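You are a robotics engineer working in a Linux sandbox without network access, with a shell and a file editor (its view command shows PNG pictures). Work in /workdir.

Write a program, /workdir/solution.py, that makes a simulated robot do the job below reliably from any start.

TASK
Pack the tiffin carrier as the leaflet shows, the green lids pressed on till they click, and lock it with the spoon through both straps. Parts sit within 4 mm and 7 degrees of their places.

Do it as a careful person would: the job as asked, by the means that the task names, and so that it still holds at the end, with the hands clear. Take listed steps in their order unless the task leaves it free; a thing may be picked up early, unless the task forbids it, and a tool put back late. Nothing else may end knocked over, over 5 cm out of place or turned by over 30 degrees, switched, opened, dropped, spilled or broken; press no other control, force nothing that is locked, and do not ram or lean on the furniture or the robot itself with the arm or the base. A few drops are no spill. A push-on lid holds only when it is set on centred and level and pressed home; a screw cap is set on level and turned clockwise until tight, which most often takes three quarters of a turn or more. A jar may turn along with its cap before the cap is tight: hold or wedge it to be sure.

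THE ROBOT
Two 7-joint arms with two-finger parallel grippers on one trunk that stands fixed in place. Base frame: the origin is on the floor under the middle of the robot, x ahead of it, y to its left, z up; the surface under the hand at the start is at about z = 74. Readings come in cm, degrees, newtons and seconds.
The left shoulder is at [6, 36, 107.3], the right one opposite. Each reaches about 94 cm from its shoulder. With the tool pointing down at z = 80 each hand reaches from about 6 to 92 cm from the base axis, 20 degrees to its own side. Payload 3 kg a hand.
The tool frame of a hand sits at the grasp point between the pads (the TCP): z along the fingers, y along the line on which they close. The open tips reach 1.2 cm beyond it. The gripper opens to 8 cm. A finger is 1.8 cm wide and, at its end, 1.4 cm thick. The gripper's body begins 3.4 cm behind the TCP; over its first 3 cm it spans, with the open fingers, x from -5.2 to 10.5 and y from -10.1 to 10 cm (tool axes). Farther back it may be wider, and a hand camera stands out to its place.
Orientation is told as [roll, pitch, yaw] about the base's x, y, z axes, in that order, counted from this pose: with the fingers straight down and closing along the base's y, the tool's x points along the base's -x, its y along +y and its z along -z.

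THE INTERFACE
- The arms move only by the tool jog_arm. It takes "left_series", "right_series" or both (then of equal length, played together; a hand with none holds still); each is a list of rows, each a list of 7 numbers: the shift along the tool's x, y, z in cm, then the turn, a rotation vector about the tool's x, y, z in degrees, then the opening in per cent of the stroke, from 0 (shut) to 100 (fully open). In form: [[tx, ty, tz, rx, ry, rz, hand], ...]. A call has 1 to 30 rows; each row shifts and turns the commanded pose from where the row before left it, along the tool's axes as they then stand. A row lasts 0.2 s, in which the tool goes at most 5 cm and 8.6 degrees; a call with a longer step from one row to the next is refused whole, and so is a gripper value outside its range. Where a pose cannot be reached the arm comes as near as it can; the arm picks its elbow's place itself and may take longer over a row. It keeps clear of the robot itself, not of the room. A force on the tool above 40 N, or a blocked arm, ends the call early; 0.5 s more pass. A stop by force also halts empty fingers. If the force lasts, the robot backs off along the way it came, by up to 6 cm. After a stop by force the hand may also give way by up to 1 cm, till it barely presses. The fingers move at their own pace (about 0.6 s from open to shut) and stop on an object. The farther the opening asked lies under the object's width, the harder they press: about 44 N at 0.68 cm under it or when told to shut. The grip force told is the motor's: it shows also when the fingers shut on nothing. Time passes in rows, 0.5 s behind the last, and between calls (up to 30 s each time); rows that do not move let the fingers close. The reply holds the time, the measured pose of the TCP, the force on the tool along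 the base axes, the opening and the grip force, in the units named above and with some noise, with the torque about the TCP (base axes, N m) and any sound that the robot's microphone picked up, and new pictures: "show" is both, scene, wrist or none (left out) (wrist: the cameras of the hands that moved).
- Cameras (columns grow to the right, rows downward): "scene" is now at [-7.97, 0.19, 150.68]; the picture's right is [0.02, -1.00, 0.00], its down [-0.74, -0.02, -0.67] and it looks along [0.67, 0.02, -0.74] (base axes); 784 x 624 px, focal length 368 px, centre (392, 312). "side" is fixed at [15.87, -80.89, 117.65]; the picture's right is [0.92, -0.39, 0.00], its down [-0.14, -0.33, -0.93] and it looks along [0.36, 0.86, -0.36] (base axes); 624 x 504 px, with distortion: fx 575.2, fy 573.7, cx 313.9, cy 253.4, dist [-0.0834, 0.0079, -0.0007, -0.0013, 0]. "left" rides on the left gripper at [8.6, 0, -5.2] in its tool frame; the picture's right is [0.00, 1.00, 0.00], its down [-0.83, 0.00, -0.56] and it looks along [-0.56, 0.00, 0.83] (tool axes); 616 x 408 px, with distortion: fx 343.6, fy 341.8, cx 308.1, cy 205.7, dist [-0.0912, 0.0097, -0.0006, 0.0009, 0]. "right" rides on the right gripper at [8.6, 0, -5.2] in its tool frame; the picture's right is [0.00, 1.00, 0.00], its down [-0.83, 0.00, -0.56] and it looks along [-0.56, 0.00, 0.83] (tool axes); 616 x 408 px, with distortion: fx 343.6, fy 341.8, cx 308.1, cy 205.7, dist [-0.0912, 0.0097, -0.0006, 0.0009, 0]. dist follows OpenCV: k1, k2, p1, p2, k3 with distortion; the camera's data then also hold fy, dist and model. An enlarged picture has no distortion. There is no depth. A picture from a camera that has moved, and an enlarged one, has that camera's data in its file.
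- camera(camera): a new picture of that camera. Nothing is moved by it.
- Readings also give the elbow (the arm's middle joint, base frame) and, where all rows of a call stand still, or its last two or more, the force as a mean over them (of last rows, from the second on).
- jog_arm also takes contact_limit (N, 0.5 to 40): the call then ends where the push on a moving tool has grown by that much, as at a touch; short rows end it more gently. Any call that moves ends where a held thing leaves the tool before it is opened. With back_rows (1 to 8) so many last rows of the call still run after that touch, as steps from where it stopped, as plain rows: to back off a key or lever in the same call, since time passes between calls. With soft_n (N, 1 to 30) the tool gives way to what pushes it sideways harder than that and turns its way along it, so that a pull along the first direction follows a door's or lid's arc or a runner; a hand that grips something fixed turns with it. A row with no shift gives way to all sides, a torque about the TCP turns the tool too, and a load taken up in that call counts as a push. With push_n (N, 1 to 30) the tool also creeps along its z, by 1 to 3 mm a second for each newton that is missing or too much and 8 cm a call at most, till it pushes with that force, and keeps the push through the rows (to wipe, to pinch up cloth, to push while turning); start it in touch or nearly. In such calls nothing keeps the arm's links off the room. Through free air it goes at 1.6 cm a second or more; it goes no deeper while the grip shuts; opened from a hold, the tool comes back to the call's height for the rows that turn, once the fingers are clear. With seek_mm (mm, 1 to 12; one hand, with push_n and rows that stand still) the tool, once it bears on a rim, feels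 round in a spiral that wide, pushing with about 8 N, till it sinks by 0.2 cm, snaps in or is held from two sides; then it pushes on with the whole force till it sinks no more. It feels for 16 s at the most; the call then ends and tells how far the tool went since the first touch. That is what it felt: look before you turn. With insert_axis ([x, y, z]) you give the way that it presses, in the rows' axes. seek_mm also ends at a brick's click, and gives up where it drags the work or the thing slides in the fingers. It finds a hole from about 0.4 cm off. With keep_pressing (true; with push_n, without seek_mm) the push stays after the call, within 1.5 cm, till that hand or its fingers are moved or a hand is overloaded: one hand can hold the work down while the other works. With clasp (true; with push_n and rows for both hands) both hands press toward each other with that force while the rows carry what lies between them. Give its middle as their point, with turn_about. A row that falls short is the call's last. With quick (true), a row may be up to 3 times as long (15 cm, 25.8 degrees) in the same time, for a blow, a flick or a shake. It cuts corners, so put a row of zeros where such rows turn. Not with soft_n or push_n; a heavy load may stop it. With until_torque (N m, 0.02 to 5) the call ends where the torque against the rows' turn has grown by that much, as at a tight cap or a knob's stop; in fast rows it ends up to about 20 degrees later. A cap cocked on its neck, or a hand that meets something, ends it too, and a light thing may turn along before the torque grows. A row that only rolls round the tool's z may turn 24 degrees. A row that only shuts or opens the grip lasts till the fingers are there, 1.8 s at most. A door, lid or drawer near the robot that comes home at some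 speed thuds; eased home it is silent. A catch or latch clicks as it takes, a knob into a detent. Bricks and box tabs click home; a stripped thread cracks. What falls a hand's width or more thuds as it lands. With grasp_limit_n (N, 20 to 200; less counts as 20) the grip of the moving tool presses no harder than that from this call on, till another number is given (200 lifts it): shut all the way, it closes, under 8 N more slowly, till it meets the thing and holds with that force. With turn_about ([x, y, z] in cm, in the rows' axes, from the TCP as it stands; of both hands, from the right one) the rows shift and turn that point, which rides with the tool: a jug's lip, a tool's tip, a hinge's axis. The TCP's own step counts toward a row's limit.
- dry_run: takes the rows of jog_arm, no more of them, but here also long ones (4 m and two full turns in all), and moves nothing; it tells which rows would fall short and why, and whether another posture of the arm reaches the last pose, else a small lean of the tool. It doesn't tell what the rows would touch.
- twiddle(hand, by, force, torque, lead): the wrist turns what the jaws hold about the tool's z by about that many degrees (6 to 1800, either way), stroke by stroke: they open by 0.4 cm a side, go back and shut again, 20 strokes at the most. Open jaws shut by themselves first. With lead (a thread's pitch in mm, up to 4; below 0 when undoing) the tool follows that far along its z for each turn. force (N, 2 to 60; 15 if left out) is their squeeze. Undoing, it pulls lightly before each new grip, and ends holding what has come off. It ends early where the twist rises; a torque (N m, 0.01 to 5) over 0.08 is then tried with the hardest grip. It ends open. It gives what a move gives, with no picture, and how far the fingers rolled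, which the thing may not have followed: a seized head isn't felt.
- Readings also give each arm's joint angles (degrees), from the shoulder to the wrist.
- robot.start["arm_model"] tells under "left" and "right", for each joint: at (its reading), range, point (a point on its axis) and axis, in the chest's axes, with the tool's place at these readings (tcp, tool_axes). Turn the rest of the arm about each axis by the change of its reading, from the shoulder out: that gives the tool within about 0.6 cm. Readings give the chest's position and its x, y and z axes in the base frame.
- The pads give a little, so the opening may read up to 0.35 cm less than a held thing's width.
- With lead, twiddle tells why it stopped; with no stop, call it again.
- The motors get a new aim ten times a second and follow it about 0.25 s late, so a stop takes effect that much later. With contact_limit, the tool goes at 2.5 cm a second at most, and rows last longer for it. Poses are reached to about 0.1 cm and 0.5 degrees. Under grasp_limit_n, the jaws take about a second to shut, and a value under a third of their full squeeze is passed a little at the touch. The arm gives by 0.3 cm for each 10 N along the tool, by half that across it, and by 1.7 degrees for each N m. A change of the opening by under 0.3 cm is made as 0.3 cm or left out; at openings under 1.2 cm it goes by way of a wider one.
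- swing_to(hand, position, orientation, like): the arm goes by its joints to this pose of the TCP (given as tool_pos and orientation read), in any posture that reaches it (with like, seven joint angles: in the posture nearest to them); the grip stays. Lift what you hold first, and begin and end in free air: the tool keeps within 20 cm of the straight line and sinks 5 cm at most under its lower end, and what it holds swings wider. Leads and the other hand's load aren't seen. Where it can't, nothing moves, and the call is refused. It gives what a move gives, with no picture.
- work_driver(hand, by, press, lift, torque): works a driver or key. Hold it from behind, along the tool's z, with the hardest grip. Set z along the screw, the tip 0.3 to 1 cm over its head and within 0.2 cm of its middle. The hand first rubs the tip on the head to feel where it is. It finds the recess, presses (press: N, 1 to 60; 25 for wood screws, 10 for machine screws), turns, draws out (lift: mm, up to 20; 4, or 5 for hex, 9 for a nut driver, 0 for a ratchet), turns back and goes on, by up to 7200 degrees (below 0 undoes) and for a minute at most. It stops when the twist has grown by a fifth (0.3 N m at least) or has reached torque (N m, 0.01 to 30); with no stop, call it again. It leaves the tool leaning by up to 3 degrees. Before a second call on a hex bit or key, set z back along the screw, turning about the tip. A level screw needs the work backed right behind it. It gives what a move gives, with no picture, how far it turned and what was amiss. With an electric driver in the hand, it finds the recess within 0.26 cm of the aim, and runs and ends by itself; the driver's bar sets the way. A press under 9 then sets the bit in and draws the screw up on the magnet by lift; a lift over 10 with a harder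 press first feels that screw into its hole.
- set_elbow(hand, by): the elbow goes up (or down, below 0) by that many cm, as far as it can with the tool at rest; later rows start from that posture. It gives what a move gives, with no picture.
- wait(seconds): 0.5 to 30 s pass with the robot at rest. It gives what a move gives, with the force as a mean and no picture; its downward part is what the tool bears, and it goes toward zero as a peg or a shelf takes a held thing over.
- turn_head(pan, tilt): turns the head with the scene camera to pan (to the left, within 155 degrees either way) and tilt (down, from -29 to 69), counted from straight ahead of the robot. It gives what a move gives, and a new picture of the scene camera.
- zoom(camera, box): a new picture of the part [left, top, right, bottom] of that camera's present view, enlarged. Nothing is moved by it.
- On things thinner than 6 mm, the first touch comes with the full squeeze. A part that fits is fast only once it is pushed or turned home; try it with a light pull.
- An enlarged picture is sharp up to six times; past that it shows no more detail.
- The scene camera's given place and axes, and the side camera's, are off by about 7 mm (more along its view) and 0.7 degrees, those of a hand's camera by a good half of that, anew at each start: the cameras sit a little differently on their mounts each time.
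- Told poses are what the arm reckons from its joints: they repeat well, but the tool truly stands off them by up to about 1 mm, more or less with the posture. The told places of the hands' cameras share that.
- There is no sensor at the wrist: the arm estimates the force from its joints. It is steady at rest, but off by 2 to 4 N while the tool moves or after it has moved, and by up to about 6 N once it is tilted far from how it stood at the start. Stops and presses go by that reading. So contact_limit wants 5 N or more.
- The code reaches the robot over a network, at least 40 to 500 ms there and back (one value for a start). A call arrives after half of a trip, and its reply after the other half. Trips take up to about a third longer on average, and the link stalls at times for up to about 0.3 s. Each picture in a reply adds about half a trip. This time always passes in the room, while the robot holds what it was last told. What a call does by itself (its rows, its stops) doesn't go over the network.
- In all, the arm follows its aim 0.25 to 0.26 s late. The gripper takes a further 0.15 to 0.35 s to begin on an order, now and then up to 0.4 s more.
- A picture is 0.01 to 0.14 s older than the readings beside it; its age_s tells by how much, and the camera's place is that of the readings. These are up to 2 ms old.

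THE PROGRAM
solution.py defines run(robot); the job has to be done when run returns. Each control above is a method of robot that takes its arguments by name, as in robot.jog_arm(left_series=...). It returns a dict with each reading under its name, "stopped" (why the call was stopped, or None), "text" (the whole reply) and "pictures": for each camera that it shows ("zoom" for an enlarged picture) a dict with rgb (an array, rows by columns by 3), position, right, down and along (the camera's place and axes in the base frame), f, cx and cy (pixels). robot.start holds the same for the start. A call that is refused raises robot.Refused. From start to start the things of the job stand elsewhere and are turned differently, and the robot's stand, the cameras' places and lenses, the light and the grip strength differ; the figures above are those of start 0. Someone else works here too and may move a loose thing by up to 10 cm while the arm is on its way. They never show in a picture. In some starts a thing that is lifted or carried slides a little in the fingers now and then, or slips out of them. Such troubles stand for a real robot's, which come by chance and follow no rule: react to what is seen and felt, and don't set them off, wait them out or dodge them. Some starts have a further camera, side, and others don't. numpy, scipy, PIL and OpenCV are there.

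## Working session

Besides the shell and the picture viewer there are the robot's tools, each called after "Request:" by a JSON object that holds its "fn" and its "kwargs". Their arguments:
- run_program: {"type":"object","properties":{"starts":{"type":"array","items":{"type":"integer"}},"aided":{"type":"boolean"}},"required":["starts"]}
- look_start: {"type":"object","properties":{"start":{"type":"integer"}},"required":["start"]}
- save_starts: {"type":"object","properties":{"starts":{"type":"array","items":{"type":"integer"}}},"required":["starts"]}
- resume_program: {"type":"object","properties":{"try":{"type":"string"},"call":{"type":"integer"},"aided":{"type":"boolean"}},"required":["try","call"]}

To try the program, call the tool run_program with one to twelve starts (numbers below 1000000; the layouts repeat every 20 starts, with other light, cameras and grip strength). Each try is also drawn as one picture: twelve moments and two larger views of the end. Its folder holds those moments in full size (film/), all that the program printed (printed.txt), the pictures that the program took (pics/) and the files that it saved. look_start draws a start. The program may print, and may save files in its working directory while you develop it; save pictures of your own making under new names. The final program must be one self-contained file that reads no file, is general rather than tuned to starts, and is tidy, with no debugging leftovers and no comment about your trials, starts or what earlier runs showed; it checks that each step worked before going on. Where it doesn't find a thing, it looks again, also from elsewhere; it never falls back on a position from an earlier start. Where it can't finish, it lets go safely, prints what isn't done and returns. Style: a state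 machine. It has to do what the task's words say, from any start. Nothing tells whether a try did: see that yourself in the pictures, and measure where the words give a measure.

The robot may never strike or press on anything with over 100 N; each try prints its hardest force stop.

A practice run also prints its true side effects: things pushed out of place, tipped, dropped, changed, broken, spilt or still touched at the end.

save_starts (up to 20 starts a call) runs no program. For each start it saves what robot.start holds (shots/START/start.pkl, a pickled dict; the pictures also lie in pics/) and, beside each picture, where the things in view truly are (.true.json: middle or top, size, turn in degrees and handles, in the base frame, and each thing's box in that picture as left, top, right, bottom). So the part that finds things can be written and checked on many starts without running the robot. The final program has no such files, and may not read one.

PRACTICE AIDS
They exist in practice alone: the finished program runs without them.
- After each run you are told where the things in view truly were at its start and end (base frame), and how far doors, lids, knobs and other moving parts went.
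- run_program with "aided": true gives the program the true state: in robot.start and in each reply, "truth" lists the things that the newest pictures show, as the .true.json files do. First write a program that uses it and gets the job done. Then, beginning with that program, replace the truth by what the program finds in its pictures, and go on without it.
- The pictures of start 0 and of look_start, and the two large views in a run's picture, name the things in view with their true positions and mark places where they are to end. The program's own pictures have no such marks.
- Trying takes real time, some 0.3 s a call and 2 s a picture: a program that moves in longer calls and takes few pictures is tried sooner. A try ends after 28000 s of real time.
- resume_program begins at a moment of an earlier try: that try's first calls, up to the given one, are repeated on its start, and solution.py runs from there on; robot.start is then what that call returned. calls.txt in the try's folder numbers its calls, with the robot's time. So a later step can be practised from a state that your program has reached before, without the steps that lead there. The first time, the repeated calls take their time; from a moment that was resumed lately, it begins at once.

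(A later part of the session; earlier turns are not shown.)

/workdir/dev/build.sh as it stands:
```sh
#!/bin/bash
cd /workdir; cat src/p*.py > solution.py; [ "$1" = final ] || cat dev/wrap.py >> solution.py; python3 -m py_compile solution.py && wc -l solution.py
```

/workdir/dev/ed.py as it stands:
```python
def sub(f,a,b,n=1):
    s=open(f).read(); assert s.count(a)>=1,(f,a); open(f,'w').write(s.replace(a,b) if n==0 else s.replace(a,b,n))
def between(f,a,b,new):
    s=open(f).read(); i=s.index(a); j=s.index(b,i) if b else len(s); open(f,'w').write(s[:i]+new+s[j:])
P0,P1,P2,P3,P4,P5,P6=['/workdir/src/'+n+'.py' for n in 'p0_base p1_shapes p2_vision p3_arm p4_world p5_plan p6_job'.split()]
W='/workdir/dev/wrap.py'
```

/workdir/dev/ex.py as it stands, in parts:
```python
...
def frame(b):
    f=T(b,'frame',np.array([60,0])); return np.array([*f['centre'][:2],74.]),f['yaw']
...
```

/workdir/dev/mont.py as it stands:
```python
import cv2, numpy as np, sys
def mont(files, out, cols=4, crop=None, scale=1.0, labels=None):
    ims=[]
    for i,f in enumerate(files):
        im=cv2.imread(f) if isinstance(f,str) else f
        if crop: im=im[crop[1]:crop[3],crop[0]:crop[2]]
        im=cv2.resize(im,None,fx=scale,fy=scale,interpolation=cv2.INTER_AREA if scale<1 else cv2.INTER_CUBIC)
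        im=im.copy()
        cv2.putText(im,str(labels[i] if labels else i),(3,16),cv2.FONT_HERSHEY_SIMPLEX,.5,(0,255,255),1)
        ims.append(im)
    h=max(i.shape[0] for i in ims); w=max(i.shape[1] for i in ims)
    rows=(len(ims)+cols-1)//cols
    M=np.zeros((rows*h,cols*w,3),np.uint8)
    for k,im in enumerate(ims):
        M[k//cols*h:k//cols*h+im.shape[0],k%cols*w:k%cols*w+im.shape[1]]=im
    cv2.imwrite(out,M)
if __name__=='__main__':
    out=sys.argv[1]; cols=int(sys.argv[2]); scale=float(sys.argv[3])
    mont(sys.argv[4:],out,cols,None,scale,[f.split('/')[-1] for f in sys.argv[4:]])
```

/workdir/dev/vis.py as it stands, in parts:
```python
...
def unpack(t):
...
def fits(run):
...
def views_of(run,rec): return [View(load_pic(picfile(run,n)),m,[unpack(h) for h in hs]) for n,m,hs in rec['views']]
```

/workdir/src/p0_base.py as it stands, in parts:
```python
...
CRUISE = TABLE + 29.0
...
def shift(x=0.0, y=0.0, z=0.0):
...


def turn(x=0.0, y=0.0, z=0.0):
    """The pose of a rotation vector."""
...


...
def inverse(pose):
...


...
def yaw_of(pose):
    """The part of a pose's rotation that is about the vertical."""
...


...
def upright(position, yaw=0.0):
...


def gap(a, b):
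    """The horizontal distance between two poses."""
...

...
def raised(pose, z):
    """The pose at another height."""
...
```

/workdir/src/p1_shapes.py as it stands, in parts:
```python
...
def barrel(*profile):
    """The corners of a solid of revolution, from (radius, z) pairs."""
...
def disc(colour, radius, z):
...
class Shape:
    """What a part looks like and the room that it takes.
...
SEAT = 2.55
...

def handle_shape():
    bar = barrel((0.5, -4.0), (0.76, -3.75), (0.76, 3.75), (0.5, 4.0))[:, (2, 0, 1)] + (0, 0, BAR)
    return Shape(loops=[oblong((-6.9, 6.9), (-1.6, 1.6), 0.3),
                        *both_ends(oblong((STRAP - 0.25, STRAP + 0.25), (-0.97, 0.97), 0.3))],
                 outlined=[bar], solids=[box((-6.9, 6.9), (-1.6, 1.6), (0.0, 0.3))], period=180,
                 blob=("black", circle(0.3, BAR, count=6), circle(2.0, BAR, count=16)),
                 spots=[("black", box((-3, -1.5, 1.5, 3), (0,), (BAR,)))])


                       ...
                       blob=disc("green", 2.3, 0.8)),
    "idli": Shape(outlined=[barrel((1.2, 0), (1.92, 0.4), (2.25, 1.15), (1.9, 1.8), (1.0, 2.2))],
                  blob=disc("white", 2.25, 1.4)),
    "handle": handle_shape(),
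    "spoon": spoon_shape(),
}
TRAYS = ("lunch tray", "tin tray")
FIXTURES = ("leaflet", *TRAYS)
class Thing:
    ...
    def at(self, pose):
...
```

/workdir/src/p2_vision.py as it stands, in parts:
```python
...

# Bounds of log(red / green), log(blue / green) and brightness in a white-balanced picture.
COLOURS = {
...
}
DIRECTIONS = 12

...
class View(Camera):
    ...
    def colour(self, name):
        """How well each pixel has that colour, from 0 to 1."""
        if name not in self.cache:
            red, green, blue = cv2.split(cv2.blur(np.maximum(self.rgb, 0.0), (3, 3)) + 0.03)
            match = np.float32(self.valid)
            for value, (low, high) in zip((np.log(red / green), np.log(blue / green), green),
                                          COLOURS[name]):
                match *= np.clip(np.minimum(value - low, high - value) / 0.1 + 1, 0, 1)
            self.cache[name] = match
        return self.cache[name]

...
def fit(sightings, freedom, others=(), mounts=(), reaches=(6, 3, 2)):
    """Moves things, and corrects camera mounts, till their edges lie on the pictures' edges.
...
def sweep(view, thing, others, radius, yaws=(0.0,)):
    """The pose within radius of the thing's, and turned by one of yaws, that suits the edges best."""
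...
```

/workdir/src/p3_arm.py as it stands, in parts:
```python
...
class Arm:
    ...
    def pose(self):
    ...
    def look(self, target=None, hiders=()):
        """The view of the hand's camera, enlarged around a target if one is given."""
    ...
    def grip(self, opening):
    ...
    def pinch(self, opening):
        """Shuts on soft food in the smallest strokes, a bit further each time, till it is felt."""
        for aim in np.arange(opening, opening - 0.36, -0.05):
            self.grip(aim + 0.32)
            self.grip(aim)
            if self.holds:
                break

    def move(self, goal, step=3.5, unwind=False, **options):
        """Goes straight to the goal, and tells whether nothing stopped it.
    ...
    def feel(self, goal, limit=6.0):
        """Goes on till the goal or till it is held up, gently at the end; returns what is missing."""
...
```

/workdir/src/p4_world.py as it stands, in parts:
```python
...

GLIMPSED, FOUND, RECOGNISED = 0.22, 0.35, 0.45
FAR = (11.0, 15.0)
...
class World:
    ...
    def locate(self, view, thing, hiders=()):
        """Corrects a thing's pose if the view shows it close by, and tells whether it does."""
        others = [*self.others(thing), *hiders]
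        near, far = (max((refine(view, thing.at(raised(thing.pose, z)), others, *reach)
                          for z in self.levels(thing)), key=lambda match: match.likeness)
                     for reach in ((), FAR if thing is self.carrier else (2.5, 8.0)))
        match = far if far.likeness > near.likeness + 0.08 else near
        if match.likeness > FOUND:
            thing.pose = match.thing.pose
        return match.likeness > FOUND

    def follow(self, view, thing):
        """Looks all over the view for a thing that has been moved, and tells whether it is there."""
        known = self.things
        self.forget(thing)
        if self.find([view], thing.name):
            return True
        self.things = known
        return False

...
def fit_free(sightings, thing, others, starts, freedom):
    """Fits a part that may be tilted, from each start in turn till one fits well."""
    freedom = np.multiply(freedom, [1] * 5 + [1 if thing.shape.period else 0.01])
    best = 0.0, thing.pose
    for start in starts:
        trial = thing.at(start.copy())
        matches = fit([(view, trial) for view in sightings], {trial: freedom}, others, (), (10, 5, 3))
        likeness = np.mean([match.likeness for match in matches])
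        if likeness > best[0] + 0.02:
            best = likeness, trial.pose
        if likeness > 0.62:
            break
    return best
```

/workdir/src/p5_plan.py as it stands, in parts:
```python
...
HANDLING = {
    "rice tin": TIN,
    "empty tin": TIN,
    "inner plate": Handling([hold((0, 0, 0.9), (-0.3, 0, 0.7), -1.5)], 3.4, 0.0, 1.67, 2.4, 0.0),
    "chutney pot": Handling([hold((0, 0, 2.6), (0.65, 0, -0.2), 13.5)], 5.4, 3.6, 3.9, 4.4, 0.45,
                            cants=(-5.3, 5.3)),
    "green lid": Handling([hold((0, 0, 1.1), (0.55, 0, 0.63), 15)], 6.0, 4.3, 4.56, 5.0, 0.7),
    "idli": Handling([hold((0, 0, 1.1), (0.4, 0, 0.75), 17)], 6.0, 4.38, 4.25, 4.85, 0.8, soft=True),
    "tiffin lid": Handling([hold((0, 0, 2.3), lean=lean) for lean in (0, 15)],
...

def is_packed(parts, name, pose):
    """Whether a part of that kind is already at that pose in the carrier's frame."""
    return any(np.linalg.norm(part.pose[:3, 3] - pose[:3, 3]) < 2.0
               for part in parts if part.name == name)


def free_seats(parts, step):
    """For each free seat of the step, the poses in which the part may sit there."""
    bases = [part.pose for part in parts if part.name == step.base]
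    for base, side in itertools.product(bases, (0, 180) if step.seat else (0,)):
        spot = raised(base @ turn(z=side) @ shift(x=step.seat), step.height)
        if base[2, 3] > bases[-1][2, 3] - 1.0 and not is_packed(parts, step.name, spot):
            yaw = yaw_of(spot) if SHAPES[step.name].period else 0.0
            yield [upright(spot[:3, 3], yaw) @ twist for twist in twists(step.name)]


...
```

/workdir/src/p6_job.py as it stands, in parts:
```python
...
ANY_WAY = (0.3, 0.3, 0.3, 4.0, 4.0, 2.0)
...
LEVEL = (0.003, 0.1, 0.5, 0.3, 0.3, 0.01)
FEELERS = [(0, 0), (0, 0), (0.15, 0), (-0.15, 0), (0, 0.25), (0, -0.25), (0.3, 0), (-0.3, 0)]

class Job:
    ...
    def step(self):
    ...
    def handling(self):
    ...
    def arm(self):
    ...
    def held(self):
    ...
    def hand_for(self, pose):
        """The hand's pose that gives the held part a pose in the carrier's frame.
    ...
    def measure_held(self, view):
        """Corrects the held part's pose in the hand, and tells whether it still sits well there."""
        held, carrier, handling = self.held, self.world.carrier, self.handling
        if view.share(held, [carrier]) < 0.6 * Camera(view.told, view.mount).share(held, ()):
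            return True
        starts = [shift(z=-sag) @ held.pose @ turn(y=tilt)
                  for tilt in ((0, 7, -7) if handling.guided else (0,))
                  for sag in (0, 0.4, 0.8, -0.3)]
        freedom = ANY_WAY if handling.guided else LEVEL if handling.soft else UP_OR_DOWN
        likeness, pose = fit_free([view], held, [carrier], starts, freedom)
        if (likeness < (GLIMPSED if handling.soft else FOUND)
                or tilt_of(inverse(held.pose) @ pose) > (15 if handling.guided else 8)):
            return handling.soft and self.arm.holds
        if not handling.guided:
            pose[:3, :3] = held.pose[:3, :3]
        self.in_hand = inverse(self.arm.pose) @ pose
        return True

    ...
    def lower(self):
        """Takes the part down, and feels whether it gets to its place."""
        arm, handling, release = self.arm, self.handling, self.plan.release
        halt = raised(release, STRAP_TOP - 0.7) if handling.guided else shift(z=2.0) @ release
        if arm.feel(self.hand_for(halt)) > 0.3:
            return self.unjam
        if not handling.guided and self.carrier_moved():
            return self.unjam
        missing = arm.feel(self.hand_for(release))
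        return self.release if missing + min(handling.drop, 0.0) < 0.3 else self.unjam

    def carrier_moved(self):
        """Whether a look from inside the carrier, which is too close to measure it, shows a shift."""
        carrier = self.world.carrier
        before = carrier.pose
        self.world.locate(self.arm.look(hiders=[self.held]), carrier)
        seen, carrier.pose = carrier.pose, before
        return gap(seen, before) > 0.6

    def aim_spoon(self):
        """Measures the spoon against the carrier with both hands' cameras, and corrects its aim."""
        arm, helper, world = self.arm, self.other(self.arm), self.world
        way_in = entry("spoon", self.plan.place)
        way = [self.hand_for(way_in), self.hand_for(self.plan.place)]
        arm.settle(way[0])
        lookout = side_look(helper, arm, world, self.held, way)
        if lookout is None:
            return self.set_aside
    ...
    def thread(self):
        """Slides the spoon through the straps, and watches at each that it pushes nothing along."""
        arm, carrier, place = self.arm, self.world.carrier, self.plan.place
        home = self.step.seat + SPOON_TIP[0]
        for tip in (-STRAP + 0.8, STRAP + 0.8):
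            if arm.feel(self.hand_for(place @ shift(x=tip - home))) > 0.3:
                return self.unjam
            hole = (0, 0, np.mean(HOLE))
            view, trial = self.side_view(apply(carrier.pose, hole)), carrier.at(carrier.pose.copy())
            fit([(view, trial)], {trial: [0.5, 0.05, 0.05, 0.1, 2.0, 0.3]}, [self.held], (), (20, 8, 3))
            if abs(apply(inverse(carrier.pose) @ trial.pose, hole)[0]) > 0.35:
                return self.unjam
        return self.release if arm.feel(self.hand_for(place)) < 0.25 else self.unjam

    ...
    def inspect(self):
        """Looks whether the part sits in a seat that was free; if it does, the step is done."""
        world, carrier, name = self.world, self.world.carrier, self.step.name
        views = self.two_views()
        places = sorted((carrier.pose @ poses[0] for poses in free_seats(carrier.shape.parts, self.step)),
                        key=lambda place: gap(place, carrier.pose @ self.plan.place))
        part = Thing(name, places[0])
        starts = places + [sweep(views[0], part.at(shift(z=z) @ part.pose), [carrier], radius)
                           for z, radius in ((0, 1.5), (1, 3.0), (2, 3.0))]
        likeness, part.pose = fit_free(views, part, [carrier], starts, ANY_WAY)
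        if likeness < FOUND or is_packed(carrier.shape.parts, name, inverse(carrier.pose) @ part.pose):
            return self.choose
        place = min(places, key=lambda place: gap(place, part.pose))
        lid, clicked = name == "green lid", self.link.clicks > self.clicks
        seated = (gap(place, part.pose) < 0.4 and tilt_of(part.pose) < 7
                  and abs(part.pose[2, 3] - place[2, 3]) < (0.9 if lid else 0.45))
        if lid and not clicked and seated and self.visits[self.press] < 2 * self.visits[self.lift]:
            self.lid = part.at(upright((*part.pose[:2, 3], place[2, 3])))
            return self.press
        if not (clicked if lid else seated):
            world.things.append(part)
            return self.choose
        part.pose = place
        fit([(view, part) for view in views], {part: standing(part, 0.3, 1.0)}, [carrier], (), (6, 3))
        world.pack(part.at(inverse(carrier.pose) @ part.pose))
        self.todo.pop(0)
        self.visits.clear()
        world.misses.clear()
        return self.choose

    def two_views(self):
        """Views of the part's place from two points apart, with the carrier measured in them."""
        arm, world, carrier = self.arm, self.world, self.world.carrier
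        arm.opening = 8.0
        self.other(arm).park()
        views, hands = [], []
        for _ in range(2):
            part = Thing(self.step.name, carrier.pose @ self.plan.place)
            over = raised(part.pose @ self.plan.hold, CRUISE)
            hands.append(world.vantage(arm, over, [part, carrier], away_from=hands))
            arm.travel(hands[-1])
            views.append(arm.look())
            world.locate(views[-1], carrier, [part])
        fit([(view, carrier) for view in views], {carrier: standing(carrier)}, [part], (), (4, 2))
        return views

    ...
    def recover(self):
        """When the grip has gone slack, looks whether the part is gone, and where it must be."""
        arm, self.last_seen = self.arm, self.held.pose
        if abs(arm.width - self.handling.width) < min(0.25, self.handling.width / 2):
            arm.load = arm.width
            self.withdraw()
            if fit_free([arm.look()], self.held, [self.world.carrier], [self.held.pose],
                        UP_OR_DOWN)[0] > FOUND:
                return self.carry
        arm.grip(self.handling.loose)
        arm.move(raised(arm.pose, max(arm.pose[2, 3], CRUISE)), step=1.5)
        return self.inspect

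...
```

```bash
cd /workdir && cat > /tmp/e.py <<'E'
from ed import *
# colours with their own margin
between(P2,'# Bounds of log(red','DIRECTIONS = 12','''# Bounds of log(red / green), log(blue / green) and brightness in a white-balanced picture,
# and the margin over which the match fades out.
COLOURS = {
    "steel": ((-0.16, 0.16), (-0.2, 0.2), (0.3, 9.0), 0.1),
    "white": ((-0.08, 0.2), (-0.32, 0.08), (0.45, 9.0), 0.1),
    "cream": ((-0.03, 0.2), (-0.32, -0.05), (0.2, 9.0), 0.035),
    "black": ((-0.25, 0.25), (-0.3, 0.3), (-1.0, 0.36), 0.1),
    "paper": ((-0.16, 0.22), (-0.32, 0.16), (0.2, 9.0), 0.1),
    "red": ((0.2, 9.0), (-0.17, 0.25), (-1.0, 0.6), 0.1),
    "yellow": ((0.0, 0.32), (-9.0, -0.4), (0.25, 9.0), 0.1),
    "lime": ((-0.5, -0.03), (-9.0, -0.35), (0.12, 9.0), 0.1),
    "green": ((-9.0, -0.3), (-1.2, -0.12), (0.12, 9.0), 0.1),
}
''')
between(P2,'            match = np.float32(self.valid)','            self.cache[name] = match','''            values, match = (np.log(red / green), np.log(blue / green), green), np.float32(self.valid)
            *bounds, margin = COLOURS[name]
            for value, (low, high) in zip(values, bounds):
                match *= np.clip(np.minimum(value - low, high - value) / margin + 1, 0, 1)
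''')
sub(P1,'''def handle_shape():''','''def idli_shape(colour):
    return Shape(outlined=[barrel((1.2, 0), (1.92, 0.4), (2.25, 1.15), (1.9, 1.8), (1.0, 2.2))],
                 blob=disc(colour, 2.25, 1.4))


def handle_shape():''')
between(P1,'    "idli": Shape(','    "handle": handle_shape()','    "idli": idli_shape("white"),\n')
sub(P1,'TRAYS = ("lunch tray"','''# In a tin, only its tint tells an idli from the empty ring of a seat.
AMID_STEEL = {"idli": idli_shape("cream")}
TRAYS = ("lunch tray"''')
between(P3,'        for aim in np.arange(opening','            if self.holds:','''        for aim in np.arange(opening, opening - 0.41, -0.05):
            for stroke in (aim + 0.32, aim, aim):
                self.grip(stroke)
''')
sub(P5,'6.0, 4.38, 4.25','6.0, 4.43, 4.25')
between(P4,'        if match.likeness > FOUND:','    def follow','''        in_place = gap(match.thing.pose, thing.pose) < 0.4
        if match.likeness < (CONFIRMED if in_place else FOUND):
            return False
        thing.pose = match.thing.pose
        return True

''')
sub(P4,'GLIMPSED, FOUND, RECOGNISED = 0.22, 0.35, 0.45','GLIMPSED, CONFIRMED, FOUND, RECOGNISED = 0.22, 0.29, 0.35, 0.45')
between(P4,'    for start in starts:','        likeness = np.mean','''    for start, reaches in itertools.product(starts, ((10, 5, 3), (24, 12, 6, 3))):
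        trial = thing.at(start.copy())
        matches = fit([(view, trial) for view in sightings], {trial: freedom}, others, (), reaches)
''')
between(P5,'def is_packed','def free_seats','''def is_packed(parts, name, pose):
    """Whether a part of that form is already at that pose in the carrier's frame."""
    return any(np.linalg.norm(part.pose[:3, 3] - pose[:3, 3]) < 2.0
               for part in parts if HANDLING.get(part.name) is HANDLING[name])


''')
sub(P6,'''        starts = [shift(z=-sag) @ held.pose @ turn(y=tilt)
                  for tilt in ((0, 7, -7) if handling.guided else (0,))
                  for sag in (0, 0.4, 0.8, -0.3)]
''','''        slips = [shift(x) @ turn(y=tilt) for x, tilt in SLIPS[:None if handling.guided else 1]]
        starts = [shift(z=-sag) @ held.pose @ slip for slip in slips for sag in (0, 0.4, 0.8, -0.3)]
''')
sub(P6,'FEELERS = [','UPRIGHT = (0.3, 0.3, 0.3, 0.1, 0.1, 0.01)\nSLIPS = [(0, 0), (0.25, 0), (-0.25, 0), (0, 7), (0, -7)]\nFEELERS = [')
sub(P6,'if not handling.guided and self.carrier_moved():','if not handling.guided and np.linalg.norm(self.carrier_shift()) > 0.6:')
between(P6,'    def carrier_moved','    def aim_spoon','''    def carrier_shift(self):
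        """How far the carrier seems off, along its own axes, in a look past the held part."""
        carrier = self.world.carrier
        before = carrier.pose
        self.world.locate(self.arm.look(hiders=[self.held]), carrier)
        seen, carrier.pose = carrier.pose, before
        return (inverse(before) @ seen)[:2, 3]

''')
sub(P6,'''        return self.release if arm.feel(self.hand_for(place)) < 0.25''','''        carrier.pose = carrier.pose @ shift(x=self.carrier_shift()[0])
        return self.release if arm.feel(self.hand_for(place)) < 0.25''')
between(P6,'''        views = self.two_views()
        places''','''        lid, clicked =''','''        views = self.two_views()
        part, place = self.find_inside(views)
        if part is None:
            return self.choose
''')
sub(P6,'''    def two_views(self):''','''    def find_inside(self, views):
        """The part and its seat, if the views show it at a free one; the planned seat comes first.

        After a slip the part may be anywhere, so it has to show more clearly."""
        carrier, name = self.world.carrier, self.step.name
        parts = carrier.shape.parts
        places = sorted((carrier.pose @ poses[0] for poses in free_seats(parts, self.step)),
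                        key=lambda place: gap(place, carrier.pose @ self.plan.place))
        least = RECOGNISED if self.visits[self.recover] > self.visits[self.search] else FOUND
        for place in places:
            part = Thing(name, place, AMID_STEEL.get(name))
            starts = [place] + [sweep(views[0], part.at(shift(z=z) @ place), [carrier], radius)
                                for z, radius in ((0, 1.5), (1, 3.0), (2, 3.0))]
            likeness, part.pose = fit_free(views, part, [carrier], starts,
                                           UPRIGHT if self.handling.soft else ANY_WAY)
            if likeness > least and not is_packed(parts, name, inverse(carrier.pose) @ part.pose):
                return part, min(places, key=lambda place: gap(place, part.pose))
        return None, None

    def two_views(self):''')
sub(P6,'''        arm.move(raised(arm.pose, max(arm.pose[2, 3], CRUISE)), step=1.5)
        return self.inspect''','''        arm.move(raised(arm.pose, max(arm.pose[2, 3], CRUISE)), step=1.5)
        return self.inspect if gap(self.last_seen, self.world.carrier.pose) < 14.0 else self.choose''')
E
PYTHONPATH=dev python3 /tmp/e.py && dev/build.sh && cat > dev/t11.py <<'E'
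import sys; sys.path.insert(0,'/workdir/dev')
from vis import *
cv2.setNumThreads(1)
for run in sys.argv[1:]:
  run='/workdir/runs/'+run; k=0
  for r in fits(run):
    if r['tag']=='free' and r['thing'][0]=='idli' and r['state']=='inspect' and k<2:
        k+=1
        vs=views_of(run,r); car=unpack(r['others'][0]); tin=[p for p in car.shape.parts if p.name=='empty tin'][-1]
        tr=[t for t in r['truth'] if 'idli' in t['name']]; out=[]
        for s in (1,-1):
            place=upright(raised(car.pose@tin.pose@shift(s*SEAT),84.2)[:3,3],yaw_of(car.pose))
            if is_packed(car.shape.parts,'idli',inverse(car.pose)@place): continue
            part=Thing('idli',place,AMID_STEEL['idli'])
            starts=[place]+[sweep(vs[0],part.at(shift(z=z)@place),[car],rad) for z,rad in ((0,1.5),(1,3.),(2,3.))]
            L,p=fit_free(vs,part,[car],starts,UPRIGHT)
            t=min(tr,key=lambda t:np.linalg.norm(np.array(t['centre'])-place[:3,3]-(0,0,1.1)))
            there=np.linalg.norm(np.array(t['centre'])-place[:3,3]-(0,0,1.1))<1
            out.append('%s L%.2f d%s err%s'%('IDLI' if there else 'ring',L,np.round(p[:3,3]-place[:3,3],2),np.round(p[:3,3]+(0,0,1.1)-t['centre'],2) if there else ''))
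        print(run[-7:],*sorted(out),sep=' | ')
E
python3 dev/t11.py 023_start4 023_start5 023_start7 023_start8 023_start9 023_start10 023_start11 023_start12
```

```text
2003 solution.py
_start4 | IDLI L0.44 d[ 0.02  0.03 -0.06] err[ 0.19  0.14 -0.06] | ring L0.26 d[-0.1  -0.06 -0.54] err
_start4 | IDLI L0.50 d[-0.01 -0.03  2.02] err[ 0.15 -0.01  2.02]
_start5 | IDLI L0.68 d[ 0.07 -0.06  0.03] err[ 0.12 -0.05  0.03] | ring L0.26 d[ 0.02  0.   -0.83] err
_start5 | IDLI L0.62 d[ 0.06 -0.08 -0.01] err[ 0.21 -0.11 -0.01]
_start7 | IDLI L0.59 d[ 0.13  0.05 -0.12] err[-0.18 -0.11 -0.12] | ring L0.34 d[-0.12 -0.05 -0.42] err
_start7 | IDLI L0.62 d[ 0.17  0.05 -0.19] err[-0.14 -0.08 -0.19] | ring L0.40 d[-0.09 -0.04 -0.38] err
_start8 | IDLI L0.52 d[ 0.08  0.06 -0.2 ] err[ 0.07  0.1  -0.2 ] | ring L0.23 d[ 0.11 -0.03 -0.61] err
_start8 | IDLI L0.59 d[ 0.09  0.03 -0.14] err[ 0.06  0.07 -0.14] | ring L0.25 d[-0.   -0.16 -0.51] err
_start9 | IDLI L0.63 d[-0.12 -0.03 -0.02] err[-0.12 -0.08 -0.02] | ring L0.25 d[ 0.06  0.08 -0.49] err
_start9 | IDLI L0.66 d[-0.01 -0.01  2.11] err[-0.01 -0.01  2.11]
start10 | IDLI L0.51 d[-0.02  0.04 -0.03] err[ 0.04 -0.14 -0.03] | ring L0.25 d[-0.11 -0.05 -0.45] err
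start10 | IDLI L0.42 d[-0.66  0.17  2.55] err[-0.63  0.    2.55]
start11 | IDLI L0.65 d[ 0.01 -0.03  0.  ] err[-0.03  0.11  0.  ] | ring L0.29 d[-0.06  0.14 -0.54] err
start11 | IDLI L0.66 d[ 0.   -0.04 -0.02] err[-0.02  0.1  -0.02] | ring L0.28 d[-0.03  0.19 -0.54] err
start12 | IDLI L0.71 d[0.05 0.04 0.02] err[0.01 0.02 0.02] | ring L0.26 d[-0.01 -0.01 -0.83] err
start12 | IDLI L0.76 d[ 0.04 -0.1   0.12] err[-0.01 -0.07  0.12]
```

Request:
{"fn": "run_program", "kwargs": {"starts": [13,14,15,16,17,18,19,24,29,30], "aided": true}}

```text
start 13: the program ran to its end; ended at 1095 s after 588 calls; force stops 0; side effects: none; picture: runs/024_start13/film.png
truly, at the start (base frame, cm): tiffin carrier frame middle [53.3, -12.0, 83.3], turned -96.0 degrees; rice tin middle [42.9, 4.5, 77.0], turned -90.0 degrees; small inner plate middle [59.0, -44.5, 75.2], turned -90.0 degrees; empty tiffin tin middle [43.0, 20.9, 77.0], turned -90.0 degrees; empty tiffin tin middle [58.5, 4.4, 77.0], turned -90.0 degrees; tiffin lid middle [58.6, 20.8, 75.6], turned -90.0 degrees; tiffin handle middle [60.8, -28.9, 77.3], turned -90.0 degrees; long locking spoon middle [38.3, -35.8, 75.7], turned -90.0 degrees; chutney pot middle [45.3, -24.7, 75.7], turned -90.0 degrees; small white idli middle [49.3, -39.9, 75.5], turned -50.0 degrees; chutney pot middle [72.2, -37.4, 75.3], turned -97.0 degrees; small white idli middle [46.8, -47.2, 75.5], turned -90.0 degrees; green pot lid middle [53.1, -24.7, 74.9], turned -90.0 degrees; green pot lid middle [55.0, -32.4, 74.9], turned 76.0 degrees; lunch tray middle [49.8, -35.7, 74.9], turned -90.0 degrees; tin tray middle [50.7, 12.7, 74.7], turned -90.0 degrees
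truly, at the end (base frame, cm): tiffin carrier frame middle [53.3, -12.0, 83.3], turned -97.0 degrees; rice tin middle [53.3, -12.0, 77.0], turned -98.0 degrees; small inner plate middle [53.3, -12.0, 78.0], turned -67.0 degrees; empty tiffin tin middle [53.3, -11.9, 86.2], turned -98.0 degrees; empty tiffin tin middle [53.3, -11.9, 81.6], turned -98.0 degrees; tiffin lid middle [53.3, -11.9, 89.4], turned 124.0 degrees; tiffin handle middle [53.4, -12.0, 93.7], turned -97.0 degrees; long locking spoon middle [53.1, -14.1, 91.1], turned -97.0 degrees; chutney pot middle [52.9, -14.4, 80.9], turned 64.0 degrees; small white idli middle [53.6, -9.2, 85.3], turned 153.0 degrees; chutney pot middle [53.5, -9.4, 80.9], turned 136.0 degrees; small white idli middle [53.0, -14.4, 85.3], turned -97.0 degrees; green pot lid middle [52.9, -14.3, 82.3], turned 38.0 degrees; green pot lid middle [53.5, -9.4, 82.2], turned 158.0 degrees; yellow t-shirt middle [55.4, 66.7, 76.8], its own corners (two of the hem, then the upper outer ends) [[53.1, 61.6, 74.1], [47.6, 71.8, 74.2], [47.2, 71.1, 74.2], [60.1, 64.3, 74.1]], the middle of its top edge [61.2, 71.5, 74.5], 19% lying open
recover tiffin lid #471; search tiffin lid #473; The carrier is packed and locked.
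t=1095 cpu=113 calls=588

start 14: the program ran to its end; ended at 1109 s after 584 calls; force stops 0; side effects: none; picture: runs/024_start14/film.png
truly, at the start (base frame, cm): tiffin carrier frame middle [68.2, -14.7, 83.3], turned 71.0 degrees; rice tin middle [52.5, 5.2, 77.0], turned -93.0 degrees; small inner plate middle [69.0, -49.5, 75.2], turned -90.0 degrees; empty tiffin tin middle [53.2, 21.6, 77.0], turned -93.0 degrees; empty tiffin tin middle [66.2, 2.2, 77.0], turned 85.0 degrees; tiffin lid middle [71.1, 20.4, 75.6], turned 135.0 degrees; tiffin handle middle [70.8, -33.9, 77.3], turned -90.0 degrees; long locking spoon middle [48.3, -40.8, 75.7], turned -90.0 degrees; chutney pot middle [55.3, -29.7, 75.7], turned -90.0 degrees; small white idli middle [80.9, -48.6, 75.1], turned -67.0 degrees; chutney pot middle [56.7, -40.3, 75.7], turned 115.0 degrees; small white idli middle [56.8, -52.2, 75.5], turned -90.0 degrees; green pot lid middle [63.1, -29.7, 74.9], turned -90.0 degrees; green pot lid middle [63.1, -37.2, 74.9], turned -90.0 degrees; tin tray middle [60.7, 13.1, 74.7], turned -93.0 degrees; lunch tray middle [59.8, -40.7, 74.9], turned -90.0 degrees
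truly, at the end (base frame, cm): tiffin carrier frame middle [68.4, -14.7, 83.3], turned 71.0 degrees; rice tin middle [68.4, -14.7, 77.0], turned -109.0 degrees; small inner plate middle [68.3, -14.9, 78.0], turned 100.0 degrees; empty tiffin tin middle [68.5, -14.7, 86.2], turned -110.0 degrees; empty tiffin tin middle [68.5, -14.8, 81.6], turned 70.0 degrees; tiffin lid middle [68.6, -14.8, 89.4], turned -61.0 degrees; tiffin handle middle [68.5, -14.8, 93.7], turned -109.0 degrees; long locking spoon middle [67.7, -17.0, 91.1], turned -109.0 degrees; chutney pot middle [67.5, -17.1, 80.9], turned 55.0 degrees; small white idli middle [69.3, -12.5, 85.3], turned 19.0 degrees; chutney pot middle [69.2, -12.5, 80.9], turned 21.0 degrees; small white idli middle [67.6, -17.1, 85.3], turned -111.0 degrees; green pot lid middle [67.6, -17.1, 82.3], turned 25.0 degrees; green pot lid middle [69.2, -12.5, 82.2], turned -79.0 degrees
The carrier is packed and locked.
t=1109 cpu=126 calls=584

start 15: the program ran to its end; ended at 1195 s after 592 calls; force stops 0; side effects: none; picture: runs/024_start15/film.png
truly, at the start (base frame, cm): tiffin carrier frame middle [57.4, -3.3, 83.3], turned -62.0 degrees; rice tin middle [45.1, 19.6, 77.0], turned -98.0 degrees; small inner plate middle [64.0, -39.5, 75.2], turned -90.0 degrees; empty tiffin tin middle [47.4, 35.8, 77.0], turned -98.0 degrees; empty tiffin tin middle [60.5, 17.4, 77.0], turned -98.0 degrees; tiffin lid middle [62.8, 33.6, 75.6], turned -98.0 degrees; tiffin handle middle [65.8, -23.9, 77.3], turned -90.0 degrees; long locking spoon middle [43.3, -30.8, 75.7], turned -90.0 degrees; chutney pot middle [50.3, -19.7, 75.7], turned -90.0 degrees; small white idli middle [73.5, -36.2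, 75.1], turned 5.0 degrees; chutney pot middle [50.3, -27.2, 75.7], turned -90.0 degrees; small white idli middle [51.8, -42.2, 75.5], turned -90.0 degrees; green pot lid middle [58.1, -19.7, 74.9], turned -90.0 degrees; green pot lid middle [60.0, -29.5, 74.9], turned 85.0 degrees; lunch tray middle [54.8, -30.7, 74.9], turned -90.0 degrees; tin tray middle [53.9, 26.6, 74.7], turned -98.0 degrees
truly, at the end (base frame, cm): tiffin carrier frame middle [57.5, -3.4, 83.3], turned -57.0 degrees; rice tin middle [57.6, -3.4, 77.0], turned -57.0 degrees; small inner plate middle [57.6, -3.3, 78.0], turned -22.0 degrees; empty tiffin tin middle [57.5, -3.3, 86.2], turned 123.0 degrees; empty tiffin tin middle [57.5, -3.4, 81.6], turned -56.0 degrees; tiffin lid middle [57.5, -3.3, 89.4], turned -169.0 degrees; tiffin handle middle [57.5, -3.5, 93.7], turned 123.0 degrees; long locking spoon middle [58.7, -5.3, 91.1], turned -56.0 degrees; chutney pot middle [59.0, -5.5, 80.9], turned -41.0 degrees; small white idli middle [56.2, -1.2, 85.3], turned -51.0 degrees; chutney pot middle [56.0, -1.3, 80.9], turned -72.0 degrees; small white idli middle [58.8, -5.4, 85.3], turned -58.0 degrees; green pot lid middle [59.0, -5.5, 82.3], turned -72.0 degrees; green pot lid middle [56.0, -1.3, 82.2], turned -152.0 degrees; yellow t-shirt middle [60.4, 71.7, 76.8], its own corners (two of the hem, then the upper outer ends) [[58.1, 66.6, 74.1], [52.6, 76.8, 74.2], [52.2, 76.1, 74.2], [65.1, 69.3, 74.1]], the middle of its top edge [66.2, 76.5, 74.5], 19% lying open
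recover empty tin #351; search empty tin #353; The carrier is packed and locked.
t=1195 cpu=124 calls=592

start 16: the program ran to its end; ended at 997 s after 563 calls; force stops 0; side effects: none; picture: runs/024_start16/film.png
truly, at the start (base frame, cm): tiffin carrier frame middle [45.3, -1.3, 83.3], turned -86.0 degrees; rice tin middle [35.2, 19.5, 77.0], turned -98.0 degrees; small inner plate middle [54.0, -34.5, 75.2], turned -90.0 degrees; empty tiffin tin middle [37.6, 35.8, 77.0], turned -98.0 degrees; empty tiffin tin middle [53.0, 16.5, 77.0], turned 69.0 degrees; tiffin lid middle [53.1, 33.5, 75.6], turned -98.0 degrees; tiffin handle middle [55.8, -18.9, 77.3], turned -90.0 degrees; long locking spoon middle [33.3, -25.8, 75.7], turned -90.0 degrees; chutney pot middle [40.3, -14.7, 75.7], turned -90.0 degrees; small white idli middle [41.8, -29.7, 75.5], turned -90.0 degrees; chutney pot middle [63.7, -33.7, 75.3], turned -25.0 degrees; small white idli middle [41.8, -37.2, 75.5], turned -90.0 degrees; green pot lid middle [48.1, -14.7, 74.9], turned -90.0 degrees; green pot lid middle [48.1, -22.2, 74.9], turned -90.0 degrees; lunch tray middle [44.8, -25.7, 74.9], turned -90.0 degrees; tiffin leaflet middle [74.2, -3.3, 87.3], turned -89.0 degrees
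truly, at the end (base frame, cm): tiffin carrier frame middle [45.3, -1.4, 83.3], turned -85.0 degrees; rice tin middle [45.3, -1.3, 77.0], turned -85.0 degrees; small inner plate middle [45.2, -1.3, 78.0], turned -100.0 degrees; empty tiffin tin middle [45.2, -1.4, 86.2], turned 95.0 degrees; empty tiffin tin middle [45.3, -1.4, 81.6], turned 95.0 degrees; tiffin lid middle [45.2, -1.3, 89.4], turned 175.0 degrees; tiffin handle middle [45.2, -1.4, 93.7], turned -85.0 degrees; long locking spoon middle [45.5, -3.8, 91.1], turned -84.0 degrees; chutney pot middle [45.1, 1.2, 80.9], turned -115.0 degrees; small white idli middle [45.0, 1.0, 85.3], turned 125.0 degrees; chutney pot middle [45.4, -3.9, 80.9], turned -126.0 degrees; small white idli middle [45.5, -4.0, 85.3], turned 95.0 degrees; green pot lid middle [45.1, 1.2, 82.2], turned -132.0 degrees; green pot lid middle [45.4, -3.9, 82.3], turned 155.0 degrees; yellow t-shirt middle [50.4, 76.7, 76.8], its own corners (two of the hem, then the upper outer ends) [[48.1, 71.6, 74.1], [42.6, 81.8, 74.2], [42.2, 81.1, 74.2], [55.1, 74.3, 74.1]], the middle of its top edge [56.2, 81.5, 74.5], 19% lying open
The carrier is packed and locked.
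t=997 cpu=112 calls=563

start 17: the program ran to its end; ended at 1170 s after 605 calls; force stops 0; side effects: none; picture: runs/024_start17/film.png
truly, at the start (base frame, cm): tiffin carrier frame middle [52.6, -11.7, 83.3], turned 4.0 degrees; rice tin middle [40.7, 5.1, 77.0], turned -89.0 degrees; small inner plate middle [57.5, -44.3, 75.2], turned -114.0 degrees; empty tiffin tin middle [40.5, 21.5, 77.0], turned -89.0 degrees; empty tiffin tin middle [56.3, 5.3, 77.0], turned -89.0 degrees; tiffin lid middle [56.1, 21.7, 75.6], turned -89.0 degrees; tiffin handle middle [60.8, -28.9, 77.3], turned -90.0 degrees; long locking spoon middle [38.3, -35.8, 75.7], turned -90.0 degrees; chutney pot middle [45.3, -24.7, 75.7], turned -90.0 degrees; small white idli middle [46.8, -39.7, 75.5], turned -90.0 degrees; chutney pot middle [45.3, -32.2, 75.7], turned -90.0 degrees; small white idli middle [46.8, -47.2, 75.5], turned -90.0 degrees; green pot lid middle [53.1, -24.7, 74.9], turned -90.0 degrees; green pot lid middle [72.2, -39.4, 74.5], turned -143.0 degrees; lunch tray middle [49.8, -35.7, 74.9], turned -90.0 degrees; tiffin leaflet middle [79.9, -12.2, 87.3], turned -89.0 degrees
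truly, at the end (base frame, cm): tiffin carrier frame middle [52.7, -11.8, 83.3], turned 2.0 degrees; rice tin middle [52.7, -11.7, 77.0], turned 3.0 degrees; small inner plate middle [52.7, -11.6, 78.0], turned -6.0 degrees; empty tiffin tin middle [52.7, -11.8, 86.2], turned 2.0 degrees; empty tiffin tin middle [52.7, -11.8, 81.6], turned 2.0 degrees; tiffin lid middle [52.7, -11.8, 89.4], turned -102.0 degrees; tiffin handle middle [52.7, -11.7, 93.7], turned -178.0 degrees; long locking spoon middle [50.6, -11.7, 91.1], turned -178.0 degrees; chutney pot middle [50.2, -11.9, 80.9], turned 26.0 degrees; small white idli middle [50.2, -12.0, 85.3], turned -153.0 degrees; chutney pot middle [55.1, -11.6, 80.9], turned -166.0 degrees; small white idli middle [55.3, -11.7, 85.3], turned 3.0 degrees; green pot lid middle [55.1, -11.6, 82.2], turned 141.0 degrees; green pot lid middle [50.3, -11.9, 82.3], turned -51.0 degrees; yellow t-shirt middle [55.4, 66.7, 76.8], its own corners (two of the hem, then the upper outer ends) [[53.1, 61.6, 74.1], [47.6, 71.8, 74.2], [47.2, 71.1, 74.2], [60.1, 64.3, 74.1]], the middle of its top edge [61.2, 71.5, 74.5], 19% lying open
recover chutney pot #166; search chutney pot #168; The carrier is packed and locked.
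t=1170 cpu=115 calls=605

start 18: the program ran to its end; ended at 379 s after 230 calls; force stops 0; side effects: tf rice on the floor; picture: runs/024_start18/film.png
truly, at the start (base frame, cm): tiffin carrier frame middle [67.6, -8.5, 83.3], turned 8.0 degrees; rice tin middle [51.8, 8.9, 77.0], turned -90.0 degrees; small inner plate middle [69.0, -44.5, 75.2], turned -90.0 degrees; empty tiffin tin middle [51.9, 25.3, 77.0], turned -90.0 degrees; empty tiffin tin middle [67.4, 8.7, 77.0], turned -90.0 degrees; tiffin lid middle [65.2, 25.3, 75.6], turned 94.0 degrees; tiffin handle middle [70.8, -28.9, 77.3], turned -90.0 degrees; long locking spoon middle [48.3, -35.8, 75.7], turned -90.0 degrees; chutney pot middle [55.3, -24.7, 75.7], turned -90.0 degrees; small white idli middle [56.8, -39.7, 75.5], turned -90.0 degrees; chutney pot middle [55.3, -32.2, 75.7], turned -90.0 degrees; small white idli middle [56.8, -47.2, 75.5], turned -90.0 degrees; green pot lid middle [63.1, -24.7, 74.9], turned -90.0 degrees; green pot lid middle [63.1, -32.2, 74.9], turned -90.0 degrees; tin tray middle [59.6, 17.0, 74.7], turned -90.0 degrees; lunch tray middle [59.8, -35.7, 74.9], turned -90.0 degrees
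truly, at the end (base frame, cm): tiffin carrier frame middle [67.6, -8.5, 83.3], turned 8.0 degrees; rice tin middle [28.0, 6.0, 4.8], turned -85.0 degrees; small inner plate middle [69.0, -44.5, 75.2], turned -90.0 degrees; empty tiffin tin middle [51.9, 25.3, 77.0], turned -90.0 degrees; empty tiffin tin middle [67.4, 8.7, 77.0], turned -90.0 degrees; tiffin lid middle [65.2, 25.3, 75.6], turned 94.0 degrees; tiffin handle middle [70.8, -28.9, 77.3], turned -90.0 degrees; long locking spoon middle [48.3, -35.8, 75.7], turned -90.0 degrees; chutney pot middle [55.3, -24.7, 75.7], turned -90.0 degrees; small white idli middle [56.8, -39.7, 75.5], turned -90.0 degrees; chutney pot middle [55.3, -32.2, 75.7], turned -90.0 degrees; small white idli middle [56.8, -47.2, 75.5], turned -90.0 degrees; green pot lid middle [63.1, -24.7, 74.9], turned -90.0 degrees; green pot lid middle [63.1, -32.2, 74.9], turned -90.0 degrees
recover rice tin #57; search rice tin #59; search rice tin #117; give_up rice tin #228; Not done: rice tin, inner plate, empty tin, chutney pot, chutney pot, green lid, green lid, empty tin, idli, idli, tiffin lid, handle, spoon
t=378 cpu=77 calls=230

start 19: the program ran to its end; ended at 1165 s after 578 calls; force stops 0; side effects: none; picture: runs/024_start19/film.png
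truly, at the start (base frame, cm): tiffin carrier frame middle [61.8, -2.5, 83.3], turned -142.0 degrees; rice tin middle [50.0, 19.2, 77.0], turned -95.0 degrees; small inner plate middle [68.8, -36.9, 75.2], turned 174.0 degrees; empty tiffin tin middle [51.5, 35.6, 77.0], turned -95.0 degrees; empty tiffin tin middle [65.5, 17.8, 77.0], turned -95.0 degrees; tiffin lid middle [67.1, 34.1, 75.6], turned -95.0 degrees; tiffin handle middle [70.4, -22.3, 77.3], turned -88.0 degrees; long locking spoon middle [48.1, -29.9, 75.7], turned -88.0 degrees; chutney pot middle [54.8, -18.6, 75.7], turned -88.0 degrees; small white idli middle [56.6, -29.4, 75.5], turned 59.0 degrees; chutney pot middle [64.6, -26.6, 75.7], turned -15.0 degrees; small white idli middle [56.9, -41.0, 75.5], turned -88.0 degrees; green pot lid middle [62.5, -18.3, 74.9], turned -88.0 degrees; green pot lid middle [80.6, -31.2, 74.5], turned 18.0 degrees; tin tray middle [58.5, 26.7, 74.7], turned -95.0 degrees; lunch tray middle [59.6, -29.4, 74.9], turned -88.0 degrees
truly, at the end (base frame, cm): tiffin carrier frame middle [61.9, -2.6, 83.3], turned -143.0 degrees; rice tin middle [62.0, -2.5, 77.0], turned 37.0 degrees; small inner plate middle [62.0, -2.6, 78.0], turned -74.0 degrees; empty tiffin tin middle [61.9, -2.6, 86.2], turned -143.0 degrees; empty tiffin tin middle [61.9, -2.6, 81.6], turned -142.0 degrees; tiffin lid middle [61.9, -2.6, 89.4], turned -43.0 degrees; tiffin handle middle [61.9, -2.5, 93.7], turned -143.0 degrees; long locking spoon middle [60.2, -3.8, 91.1], turned -143.0 degrees; chutney pot middle [63.8, -1.1, 80.9], turned -156.0 degrees; small white idli middle [64.0, -1.1, 85.3], turned -99.0 degrees; chutney pot middle [59.8, -4.2, 80.9], turned -169.0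 degrees; small white idli middle [60.0, -4.1, 85.3], turned -142.0 degrees; green pot lid middle [63.8, -1.1, 82.2], turned 25.0 degrees; green pot lid middle [59.8, -4.2, 82.3], turned -125.0 degrees
The carrier is packed and locked.
t=1165 cpu=118 calls=578

start 24: the program ran to its end; ended at 1085 s after 582 calls; force stops 0; side effects: none; picture: runs/024_start24/film.png
truly, at the start (base frame, cm): tiffin carrier frame middle [67.5, 0.6, 83.3], turned -91.0 degrees; rice tin middle [51.3, 20.1, 77.0], turned -93.0 degrees; small inner plate middle [69.1, -34.7, 75.2], turned -92.0 degrees; empty tiffin tin middle [52.0, 36.4, 77.0], turned -93.0 degrees; empty tiffin tin middle [67.0, 18.3, 77.0], turned -21.0 degrees; tiffin lid middle [69.8, 36.8, 75.6], turned -168.0 degrees; tiffin handle middle [72.2, -20.1, 77.3], turned 71.0 degrees; long locking spoon middle [48.7, -25.3, 75.7], turned -92.0 degrees; chutney pot middle [56.1, -14.4, 75.7], turned -92.0 degrees; small white idli middle [59.0, -29.2, 75.5], turned -83.0 degrees; chutney pot middle [55.9, -21.9, 75.7], turned -92.0 degrees; small white idli middle [56.8, -36.9, 75.5], turned -92.0 degrees; green pot lid middle [63.9, -14.7, 74.9], turned -92.0 degrees; green pot lid middle [63.7, -22.2, 74.9], turned -92.0 degrees; tin tray middle [59.4, 27.9, 74.7], turned -93.0 degrees; lunch tray middle [60.2, -25.6, 74.9], turned -92.0 degrees
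truly, at the end (base frame, cm): tiffin carrier frame middle [67.6, 0.6, 83.3], turned -92.0 degrees; rice tin middle [67.5, 0.6, 77.0], turned -92.0 degrees; small inner plate middle [67.6, 0.6, 78.0], turned -63.0 degrees; empty tiffin tin middle [67.5, 0.7, 81.6], turned 88.0 degrees; empty tiffin tin middle [67.5, 0.7, 86.2], turned 88.0 degrees; tiffin lid middle [67.4, 0.7, 89.4], turned -111.0 degrees; tiffin handle middle [67.6, 0.7, 93.7], turned 88.0 degrees; long locking spoon middle [67.4, -1.1, 91.1], turned -92.0 degrees; chutney pot middle [67.4, -1.7, 80.9], turned 71.0 degrees; small white idli middle [67.6, 3.3, 85.3], turned 139.0 degrees; chutney pot middle [67.5, 3.3, 80.9], turned -127.0 degrees; small white idli middle [67.4, -1.8, 85.3], turned -94.0 degrees; green pot lid middle [67.4, -1.6, 82.3], turned 55.0 degrees; green pot lid middle [67.5, 3.3, 82.2], turned 43.0 degrees
The carrier is packed and locked.
t=1085 cpu=120 calls=582

start 29: the program ran to its end; ended at 1035 s after 577 calls; force stops 0; side effects: none; picture: runs/024_start29/film.png
truly, at the start (base frame, cm): tiffin carrier frame middle [63.1, -1.7, 83.3], turned 2.0 degrees; rice tin middle [46.4, 16.6, 77.0], turned -85.0 degrees; small inner plate middle [64.0, -39.5, 75.2], turned -90.0 degrees; empty tiffin tin middle [44.9, 33.0, 77.0], turned -85.0 degrees; empty tiffin tin middle [61.9, 18.0, 77.0], turned -85.0 degrees; tiffin lid middle [62.8, 33.6, 75.6], turned 22.0 degrees; tiffin handle middle [65.8, -23.9, 77.3], turned -90.0 degrees; long locking spoon middle [43.3, -30.8, 75.7], turned -90.0 degrees; chutney pot middle [50.3, -19.7, 75.7], turned -90.0 degrees; small white idli middle [76.0, -33.1, 75.1], turned -121.0 degrees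; chutney pot middle [50.3, -27.2, 75.7], turned -90.0 degrees; small white idli middle [51.8, -42.2, 75.5], turned -90.0 degrees; green pot lid middle [58.1, -19.7, 74.9], turned -90.0 degrees; green pot lid middle [58.1, -27.2, 74.9], turned -90.0 degrees; lunch tray middle [54.8, -30.7, 74.9], turned -90.0 degrees; tin tray middle [53.4, 25.5, 74.7], turned -85.0 degrees
truly, at the end (base frame, cm): tiffin carrier frame middle [63.1, -1.7, 83.3], turned 2.0 degrees; rice tin middle [63.2, -1.7, 77.0], turned 2.0 degrees; small inner plate middle [63.2, -1.5, 78.0], turned 32.0 degrees; empty tiffin tin middle [63.1, -1.7, 86.2], turned 1.0 degrees; empty tiffin tin middle [63.2, -1.7, 81.6], turned -178.0 degrees; tiffin lid middle [63.1, -1.7, 89.4], turned -20.0 degrees; tiffin handle middle [63.1, -1.6, 93.7], turned -178.0 degrees; long locking spoon middle [61.2, -1.6, 91.1], turned -178.0 degrees; chutney pot middle [65.6, -1.7, 80.9], turned -162.0 degrees; small white idli middle [60.7, -1.8, 85.3], turned -75.0 degrees; chutney pot middle [60.7, -1.8, 80.9], turned -30.0 degrees; small white idli middle [65.7, -1.6, 85.3], turned 2.0 degrees; green pot lid middle [60.7, -1.8, 82.2], turned 166.0 degrees; green pot lid middle [65.6, -1.7, 82.2], turned -73.0 degrees; yellow t-shirt middle [60.4, 71.7, 76.8], its own corners (two of the hem, then the upper outer ends) [[58.1, 66.6, 74.1], [52.6, 76.8, 74.2], [52.2, 76.1, 74.2], [65.1, 69.3, 74.1]], the middle of its top edge [66.2, 76.5, 74.5], 19% lying open
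The carrier is packed and locked.
t=1035 cpu=118 calls=577

start 30: the program ran to its end; ended at 1036 s after 568 calls; force stops 0; side effects: none; picture: runs/024_start30/film.png
truly, at the start (base frame, cm): tiffin carrier frame middle [50.5, -4.5, 83.3], turned -108.0 degrees; rice tin middle [37.0, 14.1, 77.0], turned -90.0 degrees; small inner plate middle [54.0, -39.5, 75.2], turned -90.0 degrees; empty tiffin tin middle [37.0, 30.5, 77.0], turned -90.0 degrees; empty tiffin tin middle [51.8, 17.2, 77.0], turned -94.0 degrees; tiffin lid middle [53.3, 32.9, 75.6], turned 110.0 degrees; tiffin handle middle [55.8, -23.9, 77.3], turned -90.0 degrees; long locking spoon middle [33.3, -30.8, 75.7], turned -90.0 degrees; chutney pot middle [40.3, -19.7, 75.7], turned -90.0 degrees; small white idli middle [41.8, -34.7, 75.5], turned -90.0 degrees; chutney pot middle [40.5, -25.6, 75.7], turned -171.0 degrees; small white idli middle [41.8, -42.2, 75.5], turned -90.0 degrees; green pot lid middle [48.1, -19.7, 74.9], turned -90.0 degrees; green pot lid middle [48.1, -27.2, 74.9], turned -90.0 degrees; lunch tray middle [44.8, -30.7, 74.9], turned -90.0 degrees; tin tray middle [44.8, 22.3, 74.7], turned -90.0 degrees
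truly, at the end (base frame, cm): tiffin carrier frame middle [50.5, -4.5, 83.3], turned -108.0 degrees; rice tin middle [50.6, -4.5, 77.0], turned -108.0 degrees; small inner plate middle [50.7, -4.5, 78.0], turned -78.0 degrees; empty tiffin tin middle [50.4, -4.5, 86.2], turned -108.0 degrees; empty tiffin tin middle [50.5, -4.4, 81.6], turned -108.0 degrees; tiffin lid middle [50.4, -4.5, 89.4], turned -73.0 degrees; tiffin handle middle [50.6, -4.4, 93.7], turned -108.0 degrees; long locking spoon middle [49.9, -6.4, 91.1], turned -108.0 degrees; chutney pot middle [51.2, -1.9, 80.9], turned -123.0 degrees; small white idli middle [51.1, -2.1, 85.3], turned 42.0 degrees; chutney pot middle [49.7, -6.8, 80.9], turned -128.0 degrees; small white idli middle [49.6, -7.0, 85.3], turned 74.0 degrees; green pot lid middle [49.7, -6.8, 82.3], turned 27.0 degrees; green pot lid middle [51.2, -1.9, 82.2], turned -48.0 degrees; yellow t-shirt middle [50.4, 71.7, 76.8], its own corners (two of the hem, then the upper outer ends) [[48.1, 66.6, 74.1], [42.6, 76.8, 74.2], [42.2, 76.1, 74.2], [55.1, 69.3, 74.1]], the middle of its top edge [56.2, 76.5, 74.5], 19% lying open
The carrier is packed and locked.
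t=1036 cpu=117 calls=568
```

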